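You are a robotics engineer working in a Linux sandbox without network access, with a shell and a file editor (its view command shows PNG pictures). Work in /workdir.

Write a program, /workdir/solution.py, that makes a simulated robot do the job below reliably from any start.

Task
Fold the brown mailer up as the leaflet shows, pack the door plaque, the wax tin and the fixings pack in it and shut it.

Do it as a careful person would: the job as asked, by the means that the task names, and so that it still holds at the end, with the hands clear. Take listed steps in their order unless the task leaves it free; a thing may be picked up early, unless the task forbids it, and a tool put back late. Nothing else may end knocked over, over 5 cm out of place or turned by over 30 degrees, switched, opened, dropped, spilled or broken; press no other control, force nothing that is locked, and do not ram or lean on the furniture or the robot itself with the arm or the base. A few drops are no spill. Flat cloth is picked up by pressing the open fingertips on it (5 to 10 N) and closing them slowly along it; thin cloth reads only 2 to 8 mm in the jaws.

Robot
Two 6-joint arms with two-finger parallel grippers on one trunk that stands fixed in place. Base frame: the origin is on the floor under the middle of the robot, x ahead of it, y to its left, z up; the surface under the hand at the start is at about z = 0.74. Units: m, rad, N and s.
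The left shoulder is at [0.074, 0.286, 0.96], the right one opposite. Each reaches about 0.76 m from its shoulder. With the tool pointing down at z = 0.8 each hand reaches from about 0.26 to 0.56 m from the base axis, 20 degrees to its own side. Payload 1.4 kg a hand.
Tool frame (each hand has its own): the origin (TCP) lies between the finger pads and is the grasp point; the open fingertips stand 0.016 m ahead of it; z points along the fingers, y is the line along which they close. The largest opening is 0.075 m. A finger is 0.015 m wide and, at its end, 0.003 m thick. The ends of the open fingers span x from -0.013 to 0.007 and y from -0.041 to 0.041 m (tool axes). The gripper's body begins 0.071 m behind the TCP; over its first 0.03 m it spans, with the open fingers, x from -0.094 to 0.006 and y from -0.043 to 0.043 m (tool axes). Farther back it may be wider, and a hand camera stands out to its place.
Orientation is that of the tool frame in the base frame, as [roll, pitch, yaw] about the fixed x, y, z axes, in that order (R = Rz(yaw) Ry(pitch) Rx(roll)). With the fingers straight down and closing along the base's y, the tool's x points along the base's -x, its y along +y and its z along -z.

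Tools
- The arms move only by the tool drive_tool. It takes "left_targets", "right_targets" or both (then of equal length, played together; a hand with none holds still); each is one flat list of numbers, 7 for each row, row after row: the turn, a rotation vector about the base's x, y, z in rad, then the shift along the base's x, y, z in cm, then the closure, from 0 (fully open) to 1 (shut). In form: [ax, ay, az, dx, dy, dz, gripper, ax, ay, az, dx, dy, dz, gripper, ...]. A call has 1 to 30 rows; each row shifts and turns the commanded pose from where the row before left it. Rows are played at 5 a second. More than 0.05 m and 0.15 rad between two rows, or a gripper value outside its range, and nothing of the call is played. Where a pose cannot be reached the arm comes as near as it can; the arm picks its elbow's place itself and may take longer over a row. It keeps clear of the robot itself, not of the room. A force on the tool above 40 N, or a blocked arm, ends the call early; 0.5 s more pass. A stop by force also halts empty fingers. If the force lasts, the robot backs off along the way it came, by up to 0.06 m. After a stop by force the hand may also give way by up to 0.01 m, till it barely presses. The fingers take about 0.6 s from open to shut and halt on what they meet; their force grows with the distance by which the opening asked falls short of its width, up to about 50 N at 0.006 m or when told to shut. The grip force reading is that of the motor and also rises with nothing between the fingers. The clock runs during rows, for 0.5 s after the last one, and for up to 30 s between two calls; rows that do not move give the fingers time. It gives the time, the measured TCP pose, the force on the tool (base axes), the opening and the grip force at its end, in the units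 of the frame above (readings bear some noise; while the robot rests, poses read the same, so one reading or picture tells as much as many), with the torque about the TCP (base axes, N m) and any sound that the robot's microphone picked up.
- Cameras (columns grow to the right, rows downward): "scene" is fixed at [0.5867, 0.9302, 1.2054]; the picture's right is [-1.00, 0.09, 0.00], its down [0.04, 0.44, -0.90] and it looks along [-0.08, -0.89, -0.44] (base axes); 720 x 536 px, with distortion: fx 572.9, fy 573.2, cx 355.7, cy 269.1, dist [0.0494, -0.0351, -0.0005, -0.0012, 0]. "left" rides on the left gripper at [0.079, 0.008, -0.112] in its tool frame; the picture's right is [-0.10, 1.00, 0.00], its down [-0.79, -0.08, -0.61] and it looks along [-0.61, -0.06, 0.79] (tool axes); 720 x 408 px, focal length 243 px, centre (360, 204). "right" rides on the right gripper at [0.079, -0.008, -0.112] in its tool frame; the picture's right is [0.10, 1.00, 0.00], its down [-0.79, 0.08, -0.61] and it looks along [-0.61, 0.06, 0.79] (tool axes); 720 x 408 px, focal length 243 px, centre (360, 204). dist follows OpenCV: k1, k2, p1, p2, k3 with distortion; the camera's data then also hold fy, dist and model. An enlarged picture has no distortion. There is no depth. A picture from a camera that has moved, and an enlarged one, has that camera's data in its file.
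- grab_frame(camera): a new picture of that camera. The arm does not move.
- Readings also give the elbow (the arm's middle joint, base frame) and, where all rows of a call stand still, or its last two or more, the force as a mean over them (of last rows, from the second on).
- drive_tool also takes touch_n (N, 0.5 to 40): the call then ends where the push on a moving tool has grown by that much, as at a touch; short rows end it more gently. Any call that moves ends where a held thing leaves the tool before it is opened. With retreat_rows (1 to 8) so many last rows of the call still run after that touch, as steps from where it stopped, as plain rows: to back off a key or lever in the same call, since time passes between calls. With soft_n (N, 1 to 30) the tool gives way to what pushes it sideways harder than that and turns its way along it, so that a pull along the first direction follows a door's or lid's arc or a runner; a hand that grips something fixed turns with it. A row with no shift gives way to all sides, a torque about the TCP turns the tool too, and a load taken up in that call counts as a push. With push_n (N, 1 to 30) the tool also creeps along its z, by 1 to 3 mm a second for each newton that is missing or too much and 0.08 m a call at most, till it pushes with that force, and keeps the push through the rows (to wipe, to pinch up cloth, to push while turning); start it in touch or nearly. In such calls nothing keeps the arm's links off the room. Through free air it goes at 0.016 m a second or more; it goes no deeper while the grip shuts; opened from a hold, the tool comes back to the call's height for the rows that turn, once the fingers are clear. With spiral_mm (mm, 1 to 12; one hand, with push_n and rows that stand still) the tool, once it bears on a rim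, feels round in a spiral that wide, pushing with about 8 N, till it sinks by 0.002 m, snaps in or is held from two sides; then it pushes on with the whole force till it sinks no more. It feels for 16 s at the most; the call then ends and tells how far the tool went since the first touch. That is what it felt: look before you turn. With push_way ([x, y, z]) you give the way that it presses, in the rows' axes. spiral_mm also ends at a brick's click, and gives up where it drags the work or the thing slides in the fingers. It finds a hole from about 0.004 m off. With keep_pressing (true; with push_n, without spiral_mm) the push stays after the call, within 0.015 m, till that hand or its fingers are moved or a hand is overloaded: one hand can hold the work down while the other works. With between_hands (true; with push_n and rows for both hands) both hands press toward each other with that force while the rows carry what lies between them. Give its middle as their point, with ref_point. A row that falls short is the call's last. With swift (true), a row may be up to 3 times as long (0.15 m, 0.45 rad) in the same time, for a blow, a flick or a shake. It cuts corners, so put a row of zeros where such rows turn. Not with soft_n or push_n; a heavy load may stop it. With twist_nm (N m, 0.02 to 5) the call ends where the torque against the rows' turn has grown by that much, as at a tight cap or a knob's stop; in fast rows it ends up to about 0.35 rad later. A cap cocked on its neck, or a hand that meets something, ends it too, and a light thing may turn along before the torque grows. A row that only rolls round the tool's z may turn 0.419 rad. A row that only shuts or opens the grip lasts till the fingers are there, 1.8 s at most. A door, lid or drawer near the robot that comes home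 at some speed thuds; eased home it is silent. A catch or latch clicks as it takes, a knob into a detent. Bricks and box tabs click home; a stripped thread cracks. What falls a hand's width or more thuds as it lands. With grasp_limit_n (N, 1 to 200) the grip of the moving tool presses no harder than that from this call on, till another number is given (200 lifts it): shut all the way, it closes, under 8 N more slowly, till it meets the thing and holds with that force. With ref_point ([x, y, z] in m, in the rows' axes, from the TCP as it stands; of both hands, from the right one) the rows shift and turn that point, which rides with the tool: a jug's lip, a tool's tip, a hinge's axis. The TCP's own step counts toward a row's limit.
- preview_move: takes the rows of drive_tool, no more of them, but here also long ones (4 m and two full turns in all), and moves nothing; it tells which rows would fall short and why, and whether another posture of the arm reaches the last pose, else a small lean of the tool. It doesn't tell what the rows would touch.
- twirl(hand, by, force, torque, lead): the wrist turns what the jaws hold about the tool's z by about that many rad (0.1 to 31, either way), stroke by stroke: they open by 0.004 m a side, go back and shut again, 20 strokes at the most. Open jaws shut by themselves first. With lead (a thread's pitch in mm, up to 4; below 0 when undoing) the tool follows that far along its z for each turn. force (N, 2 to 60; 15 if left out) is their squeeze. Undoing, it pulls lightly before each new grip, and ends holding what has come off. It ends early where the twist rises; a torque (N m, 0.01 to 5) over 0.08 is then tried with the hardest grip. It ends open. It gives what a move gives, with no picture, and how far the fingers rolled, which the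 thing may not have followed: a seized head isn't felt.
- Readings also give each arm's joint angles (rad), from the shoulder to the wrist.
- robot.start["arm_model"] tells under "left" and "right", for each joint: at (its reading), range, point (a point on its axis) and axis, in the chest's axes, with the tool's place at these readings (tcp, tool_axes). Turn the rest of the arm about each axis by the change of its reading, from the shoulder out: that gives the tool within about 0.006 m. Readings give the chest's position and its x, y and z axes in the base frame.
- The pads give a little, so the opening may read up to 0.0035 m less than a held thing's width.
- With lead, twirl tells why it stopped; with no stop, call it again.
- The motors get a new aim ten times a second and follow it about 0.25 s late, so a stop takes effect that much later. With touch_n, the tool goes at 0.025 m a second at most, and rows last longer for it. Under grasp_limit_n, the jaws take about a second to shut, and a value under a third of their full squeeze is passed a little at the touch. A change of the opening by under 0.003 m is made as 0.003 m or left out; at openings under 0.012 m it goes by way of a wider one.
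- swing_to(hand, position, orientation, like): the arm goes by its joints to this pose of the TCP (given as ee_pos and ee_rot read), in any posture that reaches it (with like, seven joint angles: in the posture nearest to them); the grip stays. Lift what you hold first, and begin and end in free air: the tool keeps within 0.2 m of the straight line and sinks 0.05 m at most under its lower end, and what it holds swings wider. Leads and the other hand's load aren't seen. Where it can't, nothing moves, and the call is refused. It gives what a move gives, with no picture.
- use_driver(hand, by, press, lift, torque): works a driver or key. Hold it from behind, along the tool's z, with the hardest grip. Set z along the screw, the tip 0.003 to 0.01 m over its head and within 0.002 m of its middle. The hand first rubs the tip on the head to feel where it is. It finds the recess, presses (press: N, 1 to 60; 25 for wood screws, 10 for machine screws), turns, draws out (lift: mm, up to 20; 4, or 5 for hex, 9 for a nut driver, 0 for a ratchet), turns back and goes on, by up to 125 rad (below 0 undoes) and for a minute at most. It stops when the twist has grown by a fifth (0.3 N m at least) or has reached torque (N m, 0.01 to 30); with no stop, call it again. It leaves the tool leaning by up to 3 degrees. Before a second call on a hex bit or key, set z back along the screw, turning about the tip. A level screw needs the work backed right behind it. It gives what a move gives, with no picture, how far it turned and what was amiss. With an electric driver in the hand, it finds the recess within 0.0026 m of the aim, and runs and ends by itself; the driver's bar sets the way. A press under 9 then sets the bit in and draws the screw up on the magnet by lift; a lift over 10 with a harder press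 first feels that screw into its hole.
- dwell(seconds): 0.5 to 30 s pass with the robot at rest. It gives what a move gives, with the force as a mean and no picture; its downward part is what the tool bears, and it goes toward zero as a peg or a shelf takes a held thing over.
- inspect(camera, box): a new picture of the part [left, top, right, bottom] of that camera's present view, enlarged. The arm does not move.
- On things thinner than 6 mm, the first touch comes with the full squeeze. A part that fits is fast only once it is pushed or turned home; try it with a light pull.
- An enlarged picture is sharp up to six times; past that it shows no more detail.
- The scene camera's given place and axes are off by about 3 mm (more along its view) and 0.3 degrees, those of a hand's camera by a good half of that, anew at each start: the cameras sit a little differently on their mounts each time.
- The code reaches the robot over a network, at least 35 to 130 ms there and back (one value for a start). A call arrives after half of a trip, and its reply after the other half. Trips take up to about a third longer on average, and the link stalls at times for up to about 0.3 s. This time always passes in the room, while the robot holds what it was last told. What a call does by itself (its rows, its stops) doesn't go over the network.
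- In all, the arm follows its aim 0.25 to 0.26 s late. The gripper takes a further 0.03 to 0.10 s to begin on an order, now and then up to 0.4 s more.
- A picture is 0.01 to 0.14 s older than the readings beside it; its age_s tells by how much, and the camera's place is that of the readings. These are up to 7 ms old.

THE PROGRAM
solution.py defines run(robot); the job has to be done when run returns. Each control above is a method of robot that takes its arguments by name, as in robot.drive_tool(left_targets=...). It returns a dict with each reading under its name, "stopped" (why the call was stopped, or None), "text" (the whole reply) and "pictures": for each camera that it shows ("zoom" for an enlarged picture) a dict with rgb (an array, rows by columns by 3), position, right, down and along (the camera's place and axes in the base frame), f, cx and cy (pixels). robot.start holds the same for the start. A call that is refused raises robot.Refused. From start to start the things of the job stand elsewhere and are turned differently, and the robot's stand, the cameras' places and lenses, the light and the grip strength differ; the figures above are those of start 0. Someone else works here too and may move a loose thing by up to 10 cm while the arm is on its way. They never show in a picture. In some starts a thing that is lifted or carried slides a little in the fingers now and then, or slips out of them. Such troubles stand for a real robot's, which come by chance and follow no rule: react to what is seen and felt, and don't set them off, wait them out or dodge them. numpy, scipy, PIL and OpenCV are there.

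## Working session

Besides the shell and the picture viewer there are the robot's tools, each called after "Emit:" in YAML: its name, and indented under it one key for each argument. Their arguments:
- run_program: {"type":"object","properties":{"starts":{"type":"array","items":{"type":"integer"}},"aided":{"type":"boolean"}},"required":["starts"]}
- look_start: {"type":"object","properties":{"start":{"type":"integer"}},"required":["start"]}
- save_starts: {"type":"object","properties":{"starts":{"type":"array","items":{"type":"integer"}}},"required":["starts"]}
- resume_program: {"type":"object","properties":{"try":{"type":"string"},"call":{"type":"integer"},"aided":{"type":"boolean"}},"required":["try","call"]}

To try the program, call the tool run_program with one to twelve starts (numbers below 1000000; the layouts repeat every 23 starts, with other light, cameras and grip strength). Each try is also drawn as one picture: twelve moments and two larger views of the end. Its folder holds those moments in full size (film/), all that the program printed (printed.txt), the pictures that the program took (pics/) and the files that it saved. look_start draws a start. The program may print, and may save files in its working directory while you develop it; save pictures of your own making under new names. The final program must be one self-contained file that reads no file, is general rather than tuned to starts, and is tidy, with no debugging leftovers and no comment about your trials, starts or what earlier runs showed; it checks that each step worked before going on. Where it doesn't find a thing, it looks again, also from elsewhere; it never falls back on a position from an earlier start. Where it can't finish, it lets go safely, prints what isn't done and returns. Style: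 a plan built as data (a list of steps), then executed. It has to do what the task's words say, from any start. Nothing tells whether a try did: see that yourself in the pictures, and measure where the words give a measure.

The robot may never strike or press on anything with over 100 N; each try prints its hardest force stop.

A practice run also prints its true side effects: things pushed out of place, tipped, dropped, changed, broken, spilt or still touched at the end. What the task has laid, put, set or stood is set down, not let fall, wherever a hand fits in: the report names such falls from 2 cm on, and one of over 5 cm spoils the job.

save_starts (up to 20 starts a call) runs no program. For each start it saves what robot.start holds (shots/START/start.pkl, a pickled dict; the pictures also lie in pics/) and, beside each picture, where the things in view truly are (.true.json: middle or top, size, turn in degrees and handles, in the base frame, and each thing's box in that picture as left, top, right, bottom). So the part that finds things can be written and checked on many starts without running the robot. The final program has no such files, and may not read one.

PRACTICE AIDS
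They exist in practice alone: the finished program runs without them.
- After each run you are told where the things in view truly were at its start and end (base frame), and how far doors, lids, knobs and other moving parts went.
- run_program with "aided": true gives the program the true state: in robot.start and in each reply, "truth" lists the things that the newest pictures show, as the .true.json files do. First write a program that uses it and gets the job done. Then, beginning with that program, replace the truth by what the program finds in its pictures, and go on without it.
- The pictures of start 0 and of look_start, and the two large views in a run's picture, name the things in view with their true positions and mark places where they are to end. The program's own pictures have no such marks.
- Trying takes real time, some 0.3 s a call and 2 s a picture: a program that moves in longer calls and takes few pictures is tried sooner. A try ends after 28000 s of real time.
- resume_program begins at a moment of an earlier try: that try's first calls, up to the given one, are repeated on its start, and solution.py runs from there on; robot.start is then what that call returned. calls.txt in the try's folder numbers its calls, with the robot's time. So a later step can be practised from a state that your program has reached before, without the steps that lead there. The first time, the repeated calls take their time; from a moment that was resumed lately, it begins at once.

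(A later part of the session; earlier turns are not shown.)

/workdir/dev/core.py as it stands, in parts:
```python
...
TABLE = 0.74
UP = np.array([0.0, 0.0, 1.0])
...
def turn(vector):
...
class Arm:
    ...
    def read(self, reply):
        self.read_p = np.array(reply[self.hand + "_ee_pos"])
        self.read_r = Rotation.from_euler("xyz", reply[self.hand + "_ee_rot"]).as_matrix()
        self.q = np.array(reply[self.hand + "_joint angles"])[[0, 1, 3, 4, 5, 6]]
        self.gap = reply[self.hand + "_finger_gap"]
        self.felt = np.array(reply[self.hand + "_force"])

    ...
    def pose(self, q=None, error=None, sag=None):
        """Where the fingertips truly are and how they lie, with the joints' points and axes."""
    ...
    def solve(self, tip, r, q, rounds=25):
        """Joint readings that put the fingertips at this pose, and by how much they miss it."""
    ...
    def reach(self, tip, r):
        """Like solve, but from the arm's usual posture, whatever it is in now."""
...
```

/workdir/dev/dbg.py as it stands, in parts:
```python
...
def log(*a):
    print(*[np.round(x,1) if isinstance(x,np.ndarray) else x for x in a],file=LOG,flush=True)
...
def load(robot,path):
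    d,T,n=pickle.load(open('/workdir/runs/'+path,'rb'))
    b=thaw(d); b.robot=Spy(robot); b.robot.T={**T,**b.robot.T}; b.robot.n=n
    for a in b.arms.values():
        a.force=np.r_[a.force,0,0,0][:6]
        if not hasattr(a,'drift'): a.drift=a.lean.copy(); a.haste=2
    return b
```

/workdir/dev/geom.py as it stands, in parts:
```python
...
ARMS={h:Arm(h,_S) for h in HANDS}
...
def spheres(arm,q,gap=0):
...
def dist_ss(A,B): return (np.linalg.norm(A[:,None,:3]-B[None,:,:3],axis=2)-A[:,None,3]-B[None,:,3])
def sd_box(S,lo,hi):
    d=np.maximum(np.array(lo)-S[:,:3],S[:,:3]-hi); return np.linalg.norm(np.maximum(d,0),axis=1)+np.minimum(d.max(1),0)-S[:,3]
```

```bash
cd /workdir; cat runs/024_start5/solution.py | sed -n '/^def run/,$p'; echo ------; cat runs/025_start5/solution.py | sed -n '/^def run/,$p'; echo -----; cat dev/e6.py; cat runs/025_start5/log.txt | cut -c1-200; cat an9.py; ls v
```

```text
def run(robot):
    b=load(robot,'011_start5/state30.pkl')
    c,B=b.robot.box(); W=lambda *p: c+B@np.array(p)/1000
    L,R=b.arms['left'],b.arms['right']; park(b,'right')
    u=-30; piv=W(u,-139.5-2+76,3)
    def pose(a,g=73):
        Rr=turn(B@[-np.radians(a),0,0])@tool(B,[0,0,-1],[-1,0,0]); out=turn(B@[-np.radians(a),0,0])@B@[0,-1,0]
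        return piv+out*(g/2+1)/1000,Rr,out
    def way(a,H,T,g=73,dz=0,**k):
        t,Rr,out=pose(a,g); n=turn(B@[-np.radians(a),0,0])@UP; f1=-UP*(H+T*n[2])-T*n*[1,1,0]; f2=T*n
        return Way(t+UP*dz/1000,Rr,force=np.r_[f1+f2,np.cross(piv-t,f1)+np.cross(piv+out*g/1000-t,f2)],**k)
    t,Rr,_=pose(-2.3,75)
    b.fly(left=(t+UP*.012,Rr,0),floor=.78); b.settle('left'); state(b,'above','left')
    b.move(left=[way(-2.3,0,0,75,0,step=.004),way(-2.3,6,-1,75,0),way(-2.3,16,-1,75,0)]); state(b,'down','left')
    b.move(left=[way(-2.3,16,0,72,0,grip=.2),Way(),Way(),Way()],options=dict(grasp_limit_n=10)); state(b,'pinch','left'); log(b.reply['left_grasp_force']); zoom(b,'pinch',W(u,-100,30),.3); save(b)
    for a in (10,20,30,40,50):
        b.move(left=[way(a,16,min(a*.4,5),72,step=.003)]); state(b,str(a),'left'); log('   torque',B.T@b.reply['left_torque']*100)
    zoom(b,'50',W(u,-100,30),.3); save(b)
    b.move(left=[way(35,16,3,72,step=.003),way(28,12,0,72,step=.003),Way(grip=0,force=[0,0,0]),Way(pose(28)[0]+B@[0,-.005,.05])]); zoom(b,'free',W(u,-100,30),.3); state(b,'free','left'); save(b)
------
def run(robot):
    b=load(robot,'024_start5/state46.pkl')
    c,B=b.robot.box(); W=lambda *p: c+B@np.array(p)/1000
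    L,R=b.arms['left'],b.arms['right']
    u=40; H=-66.4; Rr=tool(B,[-.25,.7,-.75],[1,0,0])
    b.fly(left=(W(-30,40,20),tool(B,[.8,-.1,-1],[-1,-.8,0]),1),floor=.81); b.settle('left')
    b.move(left=[Way(W(-30,40,2),step=.006),Way(),Way(force=[0,0,-8]),Way(force=B@[2,0,-16])]); state(b,'hold','left')
    b.fly(right=(W(u,-160,30),Rr,1),floor=.8); b.settle('right'); state(b,'above','right')
    def P(a,r=60): a=np.radians(a); return W(u,H-r*np.cos(a)-4*np.sin(a),r*np.sin(a)-2*np.cos(a)+1)
    def F(a,t=4): a=np.radians(a); return B@[0,t*np.sin(a),t*np.cos(a)]
    b.move(right=[Way(W(u,-152,10),step=.006),Way(W(u,-125,10),step=.006)]); state(b,'under','right'); zoom(b,'under',W(u,-100,30),.3); save(b)
    last=15
    for top in (60,75,90,110,130,160):
        if top>100: Rr=tool(B,[-.25,.5,-.85],[1,0,0])
        b.move(right=[Way(P(a),Rr,force=F(a),step=.008) for a in np.linspace(last,top,(top-last)//12+1)]+[Way()]); state(b,f'to{top}','right')
        if top in(90,130): zoom(b,str(top),W(u,-100,30),.3); save(b)
        last=max(15,top//2-15)
        b.move(right=[Way(P(a),force=[0,0,0],step=.01) for a in np.linspace(top,last,5)]); state(b,'free','right')
    b.robot.dwell(seconds=10); zoom(b,'free',W(u,-100,30),.3); state(b,'later','right'); save(b)
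-----
def run(robot):
    b=load(robot,'025_start5/state65.pkl')
    c,B=b.robot.box(); W=lambda *p: c+B@np.array(p)/1000
    L,R=b.arms['left'],b.arms['right']
    u=40; H=-66.4; Rr=tool(B,[-.35,.4,-.85],[1,0,0])
    def P(a,r=45): a=np.radians(a); return W(u,H-r*np.cos(a)-4*np.sin(a),r*np.sin(a)-4*np.cos(a)+2)
    def F(a,t=5): a=np.radians(a); return B@[0,t*np.sin(a)*.7,t*np.cos(a)]
    def back(top): b.move(right=[Way(P(a),force=[0,0,0],step=.02) for a in np.linspace(top,62,4)]); state(b,'free','right')
    b.move(right=[Way(P(a,60),force=[0,0,0],step=.01) for a in np.linspace(130,50,5)]+[Way(P(50),Rr)]); state(b,'free','right')
    for top,wait,f in((131,3,5),(131,8,5),(131,20,5),(131,40,5),(131,90,5)):
        t=time.time()
        b.move(right=[Way(P(a),Rr,force=F(a,5 if a<top else f),step=.015) for a in np.linspace(65,top,6)]); state(b,f'to{top} f{f} wait{wait}','right')
        while wait>0: b.take(b.robot.dwell(seconds=min(wait,30))); wait-=30; state(b,'held','right')
        back(top); log(time.time()-t)
#49 t87.2 hold l [-31.2  37.8   3.5] e [-1.4 -2.2  1.5] F [-5  2 20] | fw=20 | [0.443, 0.097, 0.741] -68.0  
#52 t94.4 above r [  39.6 -160.    30.3] e [0.2 0.2 0.3] F [ 1  1 -1] | fw=20 | [0.443, 0.097, 0.741] -68.0  
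#53 t96.8 under r [  39.  -127.     7.9] e [-0.7 -1.9 -2. ] F [ 0 -2  0] | fw=20 | [0.443, 0.097, 0.741] -68.0  
SAVED 54
#55 t99.2 to60 r [ 39.9 -99.2  49. ] e [ 0.2  0.8 -2.9] F [ 0 -3 -5] | fw=56 | [0.443, 0.097, 0.742] -68.0  
#56 t101.6 free r [  42.8 -126.2   12. ] e [ 3.2 -0.7 -2.6] F [0 1 1] | fw=26 | [0.443, 0.097, 0.741] -68.0  
#57 t104.6 to75 r [ 41.8 -90.   52.3] e [ 2.  -4.  -6.1] F [ 1 -6  0] | fw=66 | [0.443, 0.097, 0.741] -68.0  
#58 t107.0 free r [  43.3 -126.1   16.9] e [ 3.7 -2.4 -4.7] F [0 1 1] | fw=31 | [0.443, 0.097, 0.741] -68.0  
#59 t110.0 to90 r [ 40.6 -71.5  59.7] e [ 0.9 -1.  -1.3] F [ 2 -6  0] | fw=87 | [0.443, 0.097, 0.741] -68.0  
SAVED 60
#61 t112.4 free r [  42.8 -121.3   25.5] e [ 3.2 -0.8 -3.8] F [1 0 1] | fw=42 | [0.443, 0.097, 0.741] -68.0  
#62 t116.4 to110 r [ 38.1 -45.8  59.6] e [-1.8  3.9  1.5] F [ 0 -4  1] | fw=112 | [0.443, 0.097, 0.741] -68.0  
#63 t118.8 free r [  43.7 -116.8   35.3] e [ 4.1 -1.7 -2.8] F [1 0 1] | fw=56 | [0.443, 0.097, 0.741] -68.0  
#64 t122.7 to130 r [ 36.1 -24.8  50.9] e [-2.9  5.9  2.6] F [ 0 -4  2] | fw=133 | [0.443, 0.096, 0.741] -68.0  
SAVED 65
#66 t126.0 free r [  41.  -108.9   42.2] e [ 2.3 -1.1 -3.5] F [0 1 0] | fw=68 | [0.443, 0.096, 0.741] -68.0  
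#67 t130.6 to160 r [ 41.9 -18.2   7. ] e [  2.8  -7.  -16.3] F [ 0 -3  1] | fw=66 | [0.443, 0.096, 0.741] -68.0  
#68 t133.8 free r [ 41.  -94.4  53.1] e [ 2.2  0.8 -1.4] F [0 2 0] | fw=56 | [0.443, 0.096, 0.741] -68.0  
#70 t133.8 later r [ 41.  -94.4  53.1] e [ 2.2  0.8 -1.4] F [0 2 0] | fw=56 | [0.443, 0.096, 0.741] -68.0  
SAVED 70
import pickle,cv2,numpy as np
def top(s,S=300):
    d=pickle.load(open(f'shots/{s}/start.pkl','rb')); p=d['pictures']['scene']
    X,Y=np.meshgrid(np.arange(1.0,0.05,-1/S),np.arange(.75,-.45,-1/S),indexing='ij')
    e=np.stack([X,Y,0*X+.742],-1)-p['position']; z=e@p['along']; x=e@p['right']/z; y=e@p['down']/z
    k=p.get('dist',[0]*5); r2=x*x+y*y; f=1+k[0]*r2+k[1]*r2*r2
    u=np.where((z>.05)&(r2<1.2),x*f*p['f']+p['cx'],-9); v=y*f*p.get('fy',p['f'])+p['cy']
    im=cv2.remap(p['rgb'][:,:,::-1].copy(),u.astype('f4'),v.astype('f4'),cv2.INTER_LINEAR)
    px=lambda x,y:(int((.75-y)*S),int((1-x)*S))
    for x in np.arange(.2,1,.2): cv2.line(im,px(x,.75),px(x,-.45),(0,160,160),1)
    for y in np.arange(-.4,.7,.2): cv2.line(im,px(1,y),px(0,y),(0,160,160) if abs(y)>.01 else (0,0,255),1)
    for y in(.3,-.3): cv2.circle(im,px(.06,y),5,(255,0,0),-1)
    cv2.putText(im,str(s),(5,20),0,.7,(255,255,255),2); return im
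I=[top(s) for s in range(23)]; I.append(I[0]*0)
cv2.imwrite('v/a.jpg',np.vstack([np.hstack(I[i:i+4]) for i in range(0,12,4)]))
cv2.imwrite('v/b.jpg',np.vstack([np.hstack(I[i:i+4]) for i in range(12,24,4)]))
a.jpg
all0.jpg
all1.jpg
b.jpg
```

View /workdir/start0/pics/000_scene.png

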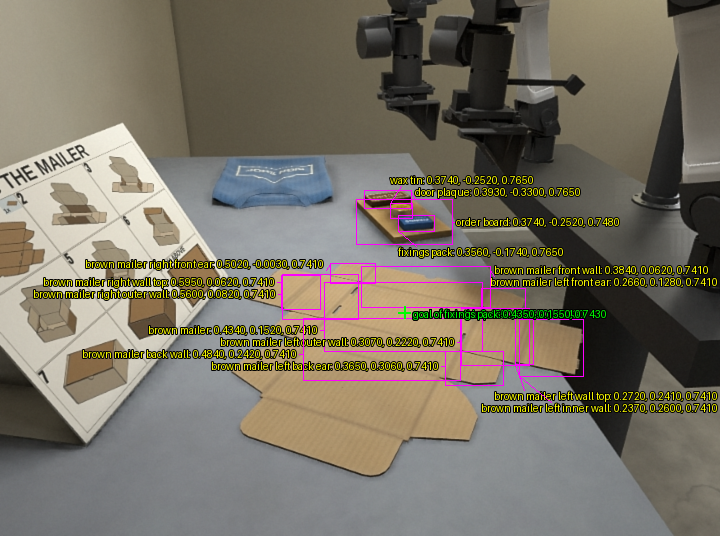

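```bash
cd /workdir; python3 an9.py; python3 - <<'P'
import json,glob
for s in range(23):
    f=glob.glob(f'shots/{s}/pics/*scene*.true.json')[0]; T=json.load(open(f))
    T=T if isinstance(T,list) else T.get('things',T)
    if s==0: print([t['name'] for t in T]); print([t for t in T if t['name'] in('order board','brown mailer lid','brown mailer back wall','wax tin')])
    d={t['name']:t for t in T}; m=d.get('brown mailer'); b=d.get('order board',{})
    print(s,m['centre'][:2],m['yaw'],b.get('centre'),b.get('yaw'))
P
```

```text
['brown mailer', 'door plaque', 'brown mailer inside', 'wax tin', 'fixings pack', 'order board', 'brown mailer left front ear', 'brown mailer front wall', 'brown mailer left outer wall', 'brown mailer left wall top', 'brown mailer left inner wall', 'brown mailer right front ear', 'brown mailer left back ear', 'brown mailer back wall', 'brown mailer right outer wall', 'brown mailer right wall top']
[{'name': 'wax tin', 'centre': [0.374, -0.252, 0.765], 'size': [0.05, 0.05, 0.016], 'yaw': 13.0, 'tilt': 0, 'foot_top_z': [0.757, 0.773], 'box': [390, 203, 412, 218]}, {'name': 'order board', 'centre': [0.374, -0.252, 0.748], 'size': [0.13, 0.24, 0.017], 'yaw': 13.0, 'tilt': 0, 'foot_top_z': [0.74, 0.757], 'box': [356, 199, 452, 244]}, {'name': 'brown mailer back wall', 'centre': [0.484, 0.242, 0.741], 'moves': 'turns', 'axis': [0.87, -0.48, 0.0], 'pivot': [0.466, 0.21, 0.741], 'now': -0.0, 'shut_open': [90.0, 0.0], 'box': [303, 318, 460, 380]}]
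0 [0.434, 0.152] -29.0 [0.374, -0.252, 0.748] 13.0
1 [0.398, 0.272] -88.0 None None
2 [0.346, 0.243] -84.0 [0.365, -0.105, 0.748] -105.0
3 [0.421, 0.084] -78.0 [0.329, -0.225, 0.748] -176.0
4 [0.398, 0.083] -15.0 [0.35, -0.286, 0.748] 178.0
5 [0.444, 0.097] -68.0 [0.486, -0.232, 0.748] 99.0
6 [0.349, 0.086] -67.0 [0.31, -0.299, 0.748] 85.0
7 [0.293, 0.131] -103.0 [0.306, -0.212, 0.748] -96.0
8 [0.376, 0.112] -59.0 [0.394, -0.234, 0.748] 90.0
9 [0.407, 0.065] -50.0 [0.343, -0.308, 0.748] -30.0
10 [0.401, 0.212] -66.0 None None
11 [0.35, 0.274] -77.0 None None
12 [0.416, 0.247] -119.0 None None
13 [0.406, 0.168] -61.0 [0.435, -0.181, 0.748] 88.0
14 [0.413, 0.117] -55.0 [0.413, -0.216, 0.748] -95.0
15 [0.325, 0.13] -78.0 [0.287, -0.267, 0.748] 15.0
16 [0.436, 0.195] -57.0 [0.33, -0.123, 0.748] -23.0
17 [0.462, 0.28] -83.0 None None
18 [0.294, 0.231] -95.0 None None
19 [0.319, 0.259] -91.0 [0.304, -0.082, 0.748] -80.0
20 [0.36, 0.133] -57.0 [0.338, -0.256, 0.748] -159.0
21 [0.457, 0.159] -57.0 None None
22 [0.361, 0.311] -63.0 [0.362, -0.144, 0.748] 16.0
```

View /workdir/v/a.jpg

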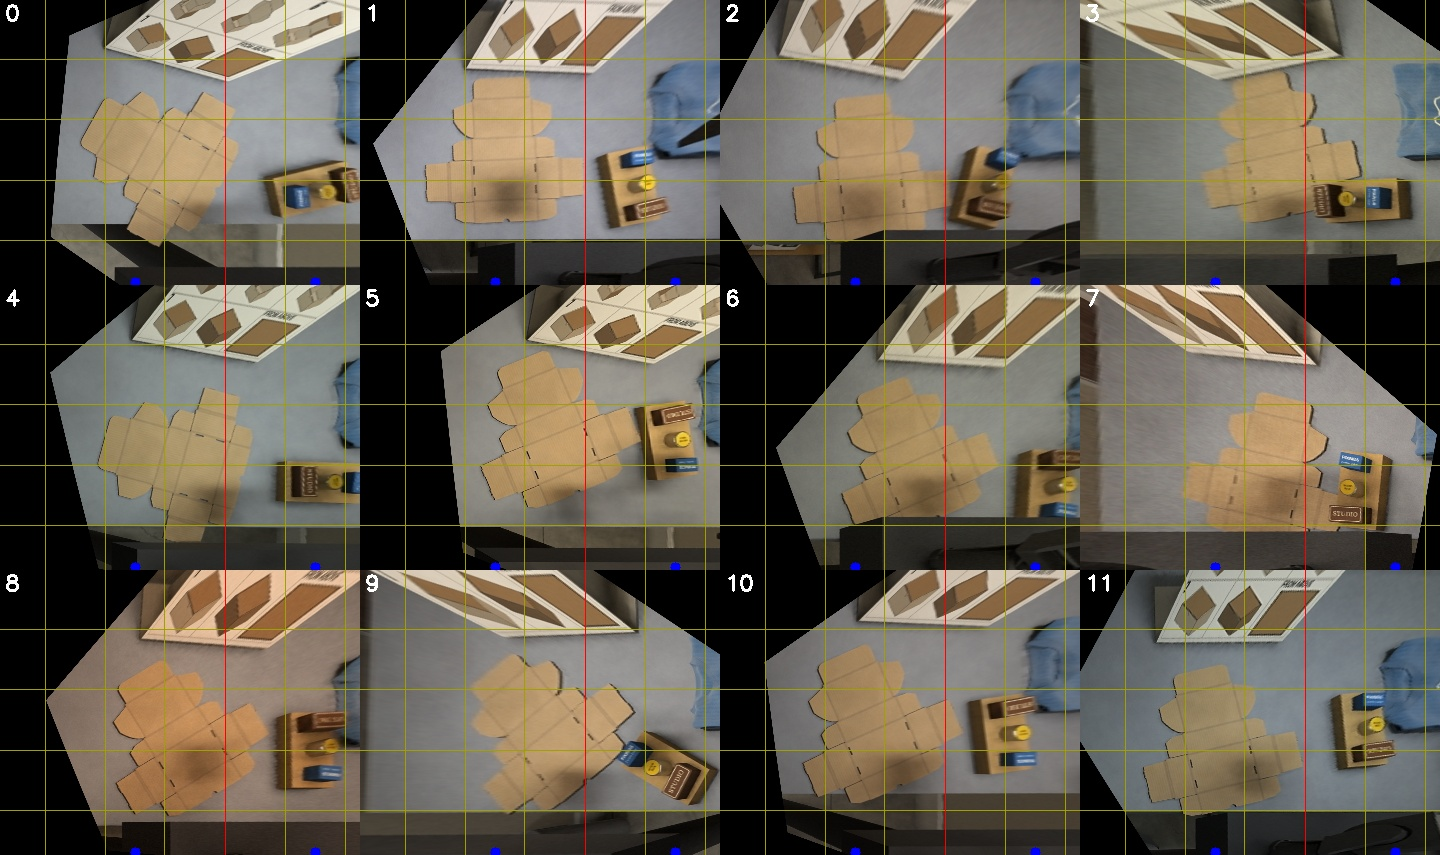

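View /workdir/v/b.jpg

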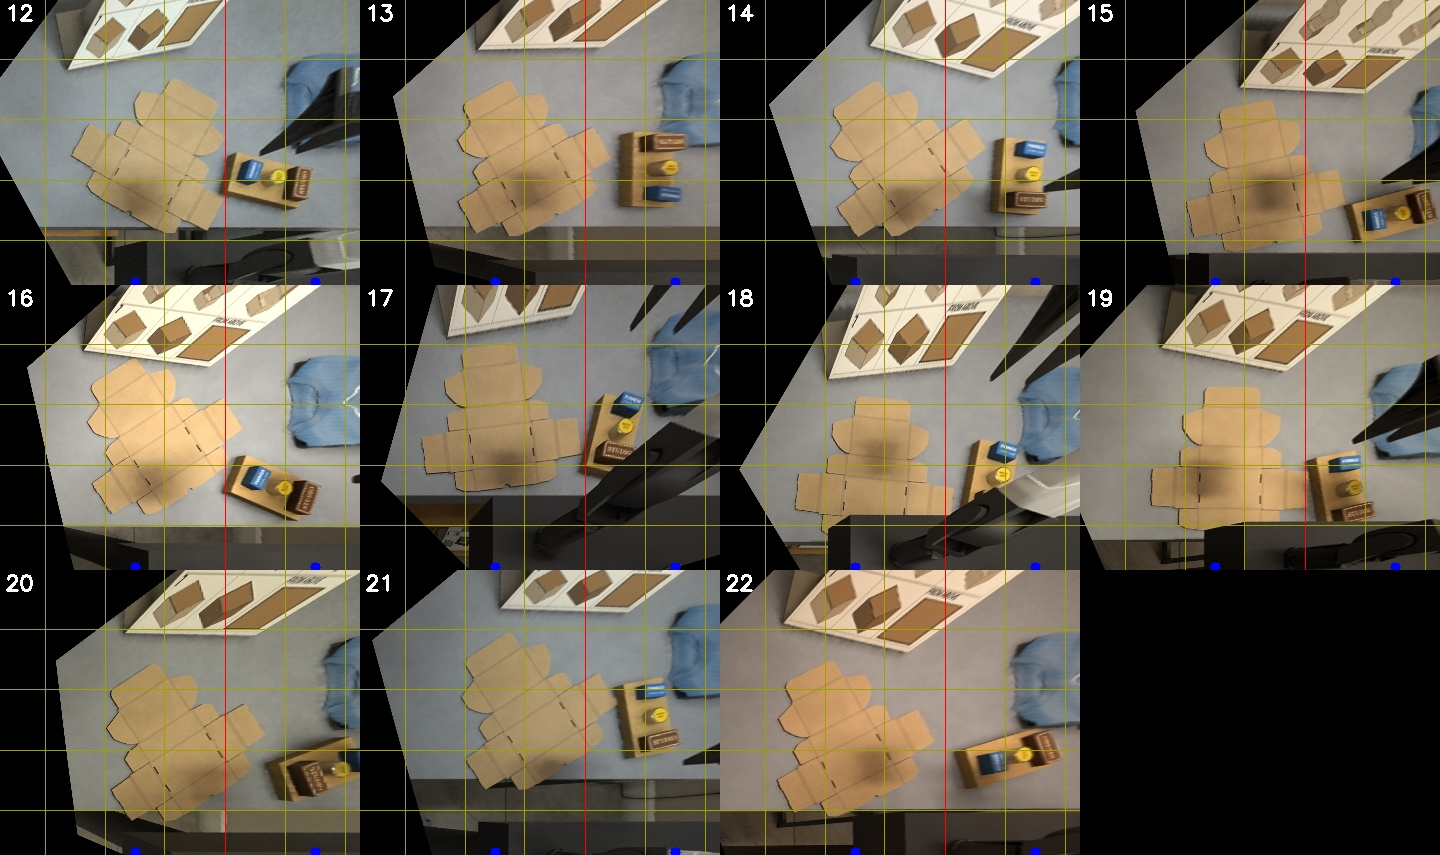

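```bash
cd /workdir
cat > dev/model.py <<'E'


# The blank in millimetres: u along its length, v toward the lid, w up from the middle of the card.
# Each panel has its parent, the direction in which it leaves its crease, the crease's place and its outline.
def mirrored(half):
    return half + [(-u, v) for u, v in reversed(half) if u]


PANELS = {
    "base": (None, None, 0, mirrored([(108.4, -66.4), (108.4, 66.4)])),
    "front": ("base", (0, -1), 66.4, mirrored([(0, -128.5), (6, -130.3), (10, -134.5), (11, -139.5),
                                               (104.9, -139.5), (104.9, -66.4)])),
    "back": ("base", (0, 1), 66.4, mirrored([(104.9, 66.4), (104.9, 139.5)])),
    "lid": ("back", (0, 1), 139.5, mirrored([(97, 139.5), (97, 269)])),
    "tuck": ("lid", (0, 1), 269, mirrored([(92.5, 269), (92.5, 316), (90, 326), (83, 333), (73, 336)])),
}
EAR = [(104.9, 69.5), (163, 69.5), (167.5, 74), (167.5, 122), (142, 135), (104.9, 137.5)]
WING = [(97, 141), (110, 144), (120, 149), (131, 158), (140, 168), (151, 181), (161.5, 197), (161.5, 240), (97, 263)]
INNER = [(188.2, -64), (259.5, -61), (259.5, -47), (263, -45), (263, -26), (259.5, -24),
         (259.5, 24), (263, 26), (263, 45), (259.5, 47), (259.5, 61), (188.2, 64)]
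SIDES = {"right": 1, "left": -1}
for side, sign in SIDES.items():
    for name, parent, crease, outline in (
            ("front ear", "front", 104.9, [(u, -v) for u, v in reversed(EAR)]),
            ("back ear", "back", 104.9, EAR),
            ("wing", "lid", 97, WING),
            ("outer", "base", 108.4, [(108.4, -68), (181.3, -68), (181.3, 68), (108.4, 68)]),
            ("top", side + " outer", 181.3, [(181.3, -64), (188.2, -64), (188.2, 64), (181.3, 64)]),
            ("inner", side + " top", 188.2, INNER)):
        PANELS[f"{side} {name}"] = (parent, (sign, 0), crease, [(sign * u, v) for u, v in outline[::sign]])
HALF_CARD = 1.5


class Mailer:
    """The mailer's place on the table and the angles of its creases, in degrees."""

    def __init__(self, centre, yaw, angles=None):
        self.centre, self.yaw = np.array([centre[0], centre[1], TABLE + HALF_CARD / 1000]), yaw
        self.angles = dict.fromkeys(PANELS, 0.0) if angles is None else angles
        self.axes = turn(UP * np.radians(yaw))
        self.frames = {}

    def bent(self, changes):
        return Mailer(self.centre, self.yaw, {**self.angles, **changes})

    def frame(self, panel):
        """The turn and shift that take a point of the flat blank to where it is on this panel."""
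        if panel not in self.frames:
            parent, way, crease, _ = PANELS[panel]
            r, t = self.axes, self.centre
            if parent:
                r, t = self.frame(parent)
                fold = turn(np.array([way[1], -way[0], 0]) * np.radians(self.angles[panel]))
                pivot = np.array([way[0], way[1], 0]) * crease / 1000
                r, t = r @ fold, t + r @ (pivot - fold @ pivot)
            self.frames[panel] = r, t
        return self.frames[panel]

    def at(self, point, panel="base"):
        r, t = self.frame(panel)
        return np.asarray(point, float) @ r.T / 1000 + t

    def along(self, way, panel="base"):
        return self.frame(panel)[0] @ np.asarray(way, float)

    def tool(self, z, x, panel="base"):
        return frame(self.along(z, panel), self.along(x, panel))
E
cat > dev/off.py <<'E'
# offline clearance tools
exec(open('/workdir/dev/geom.py').read()); exec(open('/workdir/dev/model.py').read())
def sd_poly(P,poly):
    a=np.array(poly,float); b=np.roll(a,-1,0); e=b-a; w=P[:,None]-a
    t=np.clip((w*e).sum(2)/(e*e).sum(1),0,1); d=np.linalg.norm(w-t[...,None]*e,axis=2).min(1)
    ins=(((a[:,1]>P[:,None,1])!=(b[:,1]>P[:,None,1]))&(P[:,None,0]<a[:,0]+e[:,0]*w[...,1]/np.where(e[:,1]==0,1e-9,e[:,1]))).sum(1)%2==1
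    return np.where(ins,-d,d)
def panel_d(S,m,p):
    r,t=m.frame(p); L=(S[:,:3]-t)@r*1000; d=np.maximum(sd_poly(L[:,:2],PANELS[p][3]),0)
    return np.hypot(d,np.maximum(abs(L[:,2])-1.5,0))-S[:,3]*1000
def clear(h,q,gap,m,touch=(),low=9):
    S,nf=spheres(ARMS[h],q,gap); tip,R=ARMS[h].pose(q)[:2]; hh=-((S[:,:3]-tip)@R[:,2])*1000; hh[nf:]=999
    out={}
    for p in PANELS:
        d=panel_d(S,m,p); out[p]=d[hh>28].min() if p in touch else d.min()
    out['table']=((S[:,2]-S[:,3]-TABLE)*1000)[hh>20].min()
    out['BODY']=sd_box(S,[-.3,-.5,.806],[.161,.5,.863])[:-9].min()*1000
    return S,out
def margin(h,q): a=ARMS[h]; return np.minimum(q-a.low,a.high-q)
def pose_report(m,tag,**hands):
    "hands: h=(tip,R,gap,touch)"
    SS=[];txt=[tag.ljust(14)]
    for h,(tip,R,gap,touch) in hands.items():
        q,miss=ARMS[h].reach(tip,R); S,o=clear(h,q,gap,m,touch); SS.append(S)
        mg=margin(h,q); w=sorted(o.items(),key=lambda x:x[1])
        txt.append(f"{h[0].upper()}:"+(f" MISS{miss*1000:.0f}" if miss>.0015 else '')+f" q{np.round(q,1).tolist()}".replace(', ',',')+(f" lim{mg.argmin()}:{mg.min():.2f}" if mg.min()<.2 else '')+' '+' '.join(f"{k.replace(' ','_')}={v:.0f}" for k,v in w if v<(25 if k=='BODY' else 12) and not(k in touch and v>2)))
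    if len(SS)==2: txt.append(f"arms={dist_ss(*SS).min()*1000:.0f}")
    print(' | '.join(txt))
def lean(az,el):
    "direction the fingers point: azimuth from +u toward +v, and degrees below the horizontal"
    az,el=np.radians([az,el]); return np.array([np.cos(az)*np.cos(el),np.sin(az)*np.cos(el),-np.sin(el)])
E
cat > o1.py <<'E'
exec(open('dev/off.py').read())
for c,yaw in (((.405,.22),-25),):
    m=Mailer(c,yaw)
    for p,u,v in(('front',-45,-102),('tuck',-55,300)):
      for a in(0,45):
        k=m.bent({p:a}); pose_report(k,f'pinch {p} {a}',left=(k.at([u,v,1.5],p),k.tool([0,0,-1],[-1,0,0],p),75,(p,'base','lid')))
    m=m.bent({'front':22,'tuck':22})
    for a in(0,30,60,90,120,142):
        k=m.bent({'back':a})
        pose_report(k,f'back {a}',left=(k.at([-50,315,-4],'tuck'),k.tool(lean(-60,40),[-1,0,0]),0,('tuck',)),right=(k.at([0,-45,1.5]),k.tool(lean(90,50),[0,-1,0]),0,('base',)))
    m=m.bent({'back':85})
    for a in(22,60,90,120,142):
        k=m.bent({'front':a})
        pose_report(k,f'front {a}',right=(k.at([40,-120,-4],'front'),k.tool(lean(90,45),[1,0,0]),0,('front',)),left=(k.at([-60,18,1.5]),k.tool(lean(0,65),[-1,0,0]),0,('base',)))
E
python3 o1.py
```

```text
pinch front 0  | L: q[0.5,0.6,2.0,0.5,1.6,0.1] 
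pinch front 45 | L: q[0.1,0.8,1.8,0.8,0.8,-0.4] table=11
pinch tuck 0   | L: q[-0.4,1.1,1.0,1.0,1.6,-0.8] 
pinch tuck 45  | L: q[-0.2,0.8,1.9,-0.1,2.2,-0.8] table=8
back 0         | L: MISS32 q[-0.7,1.5,0.3,1.5,0.8,-0.9] lim3:0.04  | R: q[0.9,1.0,1.4,0.0,1.4,-0.1] front=8 | arms=237
back 30        | L: MISS32 q[-0.6,1.0,0.8,1.5,0.8,-0.9] lim3:0.04 tuck=-5 | R: q[0.9,1.0,1.4,0.0,1.4,-0.1] front=8 | arms=256
back 60        | L: MISS25 q[-0.5,0.7,1.1,1.5,0.8,-0.8] lim3:0.04 tuck=1 | R: q[0.9,1.0,1.4,0.0,1.4,-0.1] front=8 | arms=218
back 90        | L: MISS5 q[-0.3,0.4,1.4,1.5,0.7,-0.7] lim3:0.04  | R: q[0.9,1.0,1.4,0.0,1.4,-0.1] front=8 | arms=139
back 120       | L: q[-0.0,0.1,2.0,1.0,0.7,-0.3]  | R: q[0.9,1.0,1.4,0.0,1.4,-0.1] front=8 | arms=58
back 142       | L: q[0.2,0.1,2.3,0.4,0.7,0.0]  | R: q[0.9,1.0,1.4,0.0,1.4,-0.1] lid=-29 tuck=-27 front=8 | arms=7
front 22       | R: q[0.9,0.7,2.1,-0.5,1.4,-1.7]  | L: q[0.1,0.3,2.5,-0.1,1.4,-0.3] tuck=6 left_wing=11 lid=11 | arms=124
front 60       | R: q[0.9,0.7,2.0,-0.3,1.4,-1.7]  | L: q[0.1,0.3,2.5,-0.1,1.4,-0.3] tuck=6 left_wing=11 lid=11 | arms=101
front 90       | R: q[0.9,0.7,1.9,-0.2,1.4,-1.7]  | L: q[0.1,0.3,2.5,-0.1,1.4,-0.3] tuck=6 left_wing=11 lid=11 | arms=74
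front 120      | R: q[0.9,0.8,1.7,-0.2,1.4,-1.7]  | L: q[0.1,0.3,2.5,-0.1,1.4,-0.3] tuck=6 left_wing=11 lid=11 | arms=49
front 142      | R: q[0.9,0.9,1.6,-0.2,1.4,-1.7]  | L: q[0.1,0.3,2.5,-0.1,1.4,-0.3] tuck=6 front=11 left_wing=11 lid=11 | arms=33
```

```bash
cd /workdir; cat >> dev/off.py <<'E'
def aim_of(az,el,roll):
    "box-frame tool axes; roll 0 = camera side down (toward the way the hand leans from)"
    z=lean(az,el); x=lean(az,el+90); return turn(z*np.radians(roll))@frame(z,x)
def score(h,states,ori,others=None,verbose=False):
    sc=[];q=None
    for i,(m,tip,gap,touch) in enumerate(states):
        R=m.axes@aim_of(*(ori(i) if callable(ori) else ori))
        q,miss=ARMS[h].reach(tip,R) if q is None else ARMS[h].solve(tip,R,q)
        if miss>.02: return -100-miss*1000
        S,o=clear(h,q,gap,m,touch); o['BODY']-=12; o['table']+=8
        for p in touch: o[p]+=8
        o['joint']=margin(h,q).min()*60+3-miss*4000; o['elbow']=(q[2]-.35)*60
        if others is not None and others[i] is not None: o['arm']=dist_ss(S,others[i]).min()*1000-18
        sc+=list(o.values())
        if verbose: print('   ',i,np.round(q,1),{k:round(v) for k,v in sorted(o.items(),key=lambda x:x[1])[:4] if v<20})
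    sc=np.array(sc); return -4*np.log(np.exp(-np.clip(sc,-150,99)/4).sum()+np.exp(-25/4))
def body_of(h,m,tip,ori,gap=0): return spheres(ARMS[h],ARMS[h].reach(tip,m.axes@aim_of(*ori))[0],gap)[0]
def search(h,states,others=None,az=(-180,180),el=(10,90),roll=(-180,180),n=150,keep=2,seed=0):
    rg=np.random.default_rng(seed); lo,hi=np.array([az,el,roll],float).T
    C=sorted([(score(h,states,o,others),tuple(o)) for o in rg.uniform(lo,hi,(n,3))],reverse=True)[:keep]
    out=[]
    for s,o in C:
        o=np.array(o)
        for sg in np.geomspace(18,4,45):
            o2=np.clip(o+rg.normal(0,sg,3)*[1,.6,1.3],lo,hi); s2=score(h,states,o2,others)
            if s2>s: s,o=s2,o2
        out.append((round(s,1),np.round(o).astype(int).tolist()))
    out.sort(reverse=True); print(h,out); score(h,states,out[0][1],others,True); return out[0][1]
E
cat > o1.py <<'E'
exec(open('dev/off.py').read())
m=Mailer((.405,.22),-25).bent({'tuck':22})
print('holder back wall')
for fa,pt in((0,[20,-60,1.5]),(22,[60,-50,1.5])):
  for top in(130,142):
    k=m.bent({'front':fa,'back':top}); print(fa,top); search('right',[(k,k.at(pt),0,('base','front') if not fa else('base',))],az=(20,160),el=(15,80),n=80,keep=1)
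print('lift via tuck')
search('left',[(k,k.at([-55,315,-4],'tuck'),0,('tuck',)) for k in [m.bent({'back':a}) for a in(0,40,80,115)]],az=(-120,40),el=(15,70))
print('stage 2')
search('left',[(k,k.at([-30,125,-4],'back'),0,('back',)) for k in [m.bent({'back':a}) for a in(60,100,142)]],az=(-120,40),el=(10,70))
E
time python3 o1.py
```

```text
holder back wall
0 130
right [(np.float64(19.7), [71, 55, 91])]
    0 [ 0.9  0.9  1.6 -0.   1.6  1.6] {}
0 142
right [(np.float64(14.1), [92, 34, -90])]
    0 [ 0.9  1.   1.9 -0.7  1.4 -1.7] {'table': 17, 'front': 18}
22 130
right [(np.float64(7.8), [99, 53, -85])]
    0 [ 0.9  1.   1.5  0.   1.3 -1.8] {'front': 9, 'joint': 16}
22 142
right [(np.float64(-0.8), [85, 43, 90])]
    0 [ 0.7  1.   1.6 -0.3  1.3  1.4] {'front': 2, 'tuck': 5, 'right front ear': 5, 'lid': 18}
lift via tuck
left [(np.float64(11.3), [40, 70, 14]), (np.float64(10.6), [40, 70, 70])]
    0 [-0.5  0.8  1.5  0.5  1.5 -0.4] {}
    1 [-0.4  0.4  1.5  0.8  1.5 -0.4] {'tuck': 16}
    2 [-0.   0.1  1.7  1.1  1.6 -0. ] {'tuck': 14}
    3 [ 0.4 -0.   1.9  1.   1.8  0.4] {}
stage 2
left [(np.float64(3.3), [-56, 21, -71]), (np.float64(1.4), [-65, 25, 118])]
    0 [-0.5  1.1  1.3  1.4  0.5 -1.1] {'lid': 6, 'joint': 11, 'left wing': 17, 'back': 20}
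    1 [-0.4  1.   1.5  1.2  0.4 -1. ] {'lid': 12}
    2 [-0.3  0.9  1.7  0.9  0.4 -0.8] {'lid': 11}
real	0m22.592s
user	0m21.362s
sys	0m0.133s
```

```bash
cd /workdir; cat > o1.py <<'E'
exec(open('dev/off.py').read())
m=Mailer((.405,.22),-25).bent({'tuck':22})
hold=(92,34,-90); hp=m.at([40,-62,1.5]); H=body_of('right',m,hp,hold)
score('right',[(m.bent({'back':142,'lid':5}),hp,0,('base','front'))],hold,verbose=True)
print('lift via tuck')
A=(0,40,80,115,140)
search('left',[(k,k.at([-55,315,-4],'tuck'),0,('tuck',)) for k in [m.bent({'back':a}) for a in A]],[H]*5,az=(-150,60),el=(15,75))
print('stage 2')
search('left',[(k,k.at([-40,125,-4],'back'),0,('back',)) for k in [m.bent({'back':a}) for a in(70,100,142)]],[H]*3,az=(-120,40),el=(10,70))
m=m.bent({'back':86,'lid':4})
for u in(-60,60):
 for a in(0,30,35,40):
    k=m.bent({'front':a}); pose_report(k,f'pinch {u} {a}',left=(k.at([u,-102,1.5],'front'),k.tool([0,0,-1],[-1,0,0],'front'),75,('front','base')))
print('holder front')
k=m.bent({'front':142}); P=[m.bent({'front':a}) for a in(18,60,100,142)]
o=search('right',[(k,k.at([50,-120,-4],'front'),0,('front',)) for k in P],az=(40,140),el=(20,70),keep=1)
H=body_of('right',k,k.at([50,-120,-4],'front'),o)
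for pt in([-60,15,1.5],[-90,20,1.5],[-115,20,1.5]): search('left',[(k,k.at(pt),0,('base','left outer'))],[H],az=(-90,90),el=(30,90),keep=1)
E
time python3 o1.py | sed 's/np.float64//g'
```

```text
    0 [ 0.9  1.   1.9 -0.7  1.3 -1.7] {'table': 17, 'tuck': 18, 'front': 18}
lift via tuck
left [((11.9), [60, 72, 35]), ((11.8), [60, 74, 32])]
    0 [-0.4  0.9  1.4  0.5  1.6 -0.4] {}
    1 [-0.3  0.5  1.4  0.9  1.7 -0.3] {'tuck': 18}
    2 [ 0.   0.1  1.6  1.2  1.8 -0. ] {'tuck': 14}
    3 [0.5 0.1 1.8 1.1 1.8 0.4] {}
    4 [0.7 0.2 1.9 1.  1.9 0.7] {}
stage 2
left [((5.0), [-49, 17, -70]), ((3.2), [-66, 29, 119])]
    0 [-0.5  1.   1.5  1.3  0.4 -1. ] {'lid': 8}
    1 [-0.5  0.9  1.7  1.1  0.3 -0.9] {'lid': 12}
    2 [-0.4  0.9  1.9  0.7  0.3 -0.7] {'lid': 11, 'joint': 20}
pinch -60 0    | L: q[0.5,0.5,2.1,0.5,1.6,0.1] 
pinch -60 30   | L: q[0.2,0.6,2.0,0.6,1.1,-0.2] tuck=7
pinch -60 35   | L: q[0.2,0.6,2.0,0.7,1.0,-0.3] tuck=-5 lid=11
pinch -60 40   | L: q[0.1,0.7,1.9,0.7,0.9,-0.4] tuck=-17 lid=-6
pinch 60 0     | L: q[0.5,0.9,1.4,0.8,1.6,0.1] 
pinch 60 30    | L: q[0.3,1.0,1.3,0.9,1.1,-0.2] tuck=12
pinch 60 35    | L: q[0.3,1.0,1.3,1.0,1.0,-0.2] tuck=0
pinch 60 40    | L: q[0.2,1.0,1.2,1.0,0.9,-0.3] tuck=-8 right_wing=-1 lid=9
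holder front
right [((14.3), [96, 38, -66])]
    0 [ 0.8  0.8  2.1 -0.6  1.2 -1.4] {'front': 16}
    1 [ 0.8  0.7  2.  -0.5  1.3 -1.4] {'front': 20}
    2 [ 0.9  0.8  1.8 -0.4  1.3 -1.4] {}
    3 [ 0.9  0.9  1.7 -0.3  1.3 -1.4] {}
left [((1.8), [17, 71, 10])]
    0 [ 0.2  0.4  2.4  0.   1.6 -0.2] {'front': 5, 'arm': 6, 'tuck': 10, 'lid': 12}
left [((4.2), [18, 73, 23])]
    0 [ 0.2  0.3  2.5  0.   1.6 -0.4] {'arm': 8, 'front': 9, 'left front ear': 11, 'tuck': 14}
left [((4.3), [68, 81, 68])]
    0 [ 0.2  0.4  2.4  0.3  1.7 -0.3] {'front': 8, 'left front ear': 10, 'arm': 11, 'tuck': 12}
real	0m29.201s
user	0m26.309s
sys	0m1.062s
```

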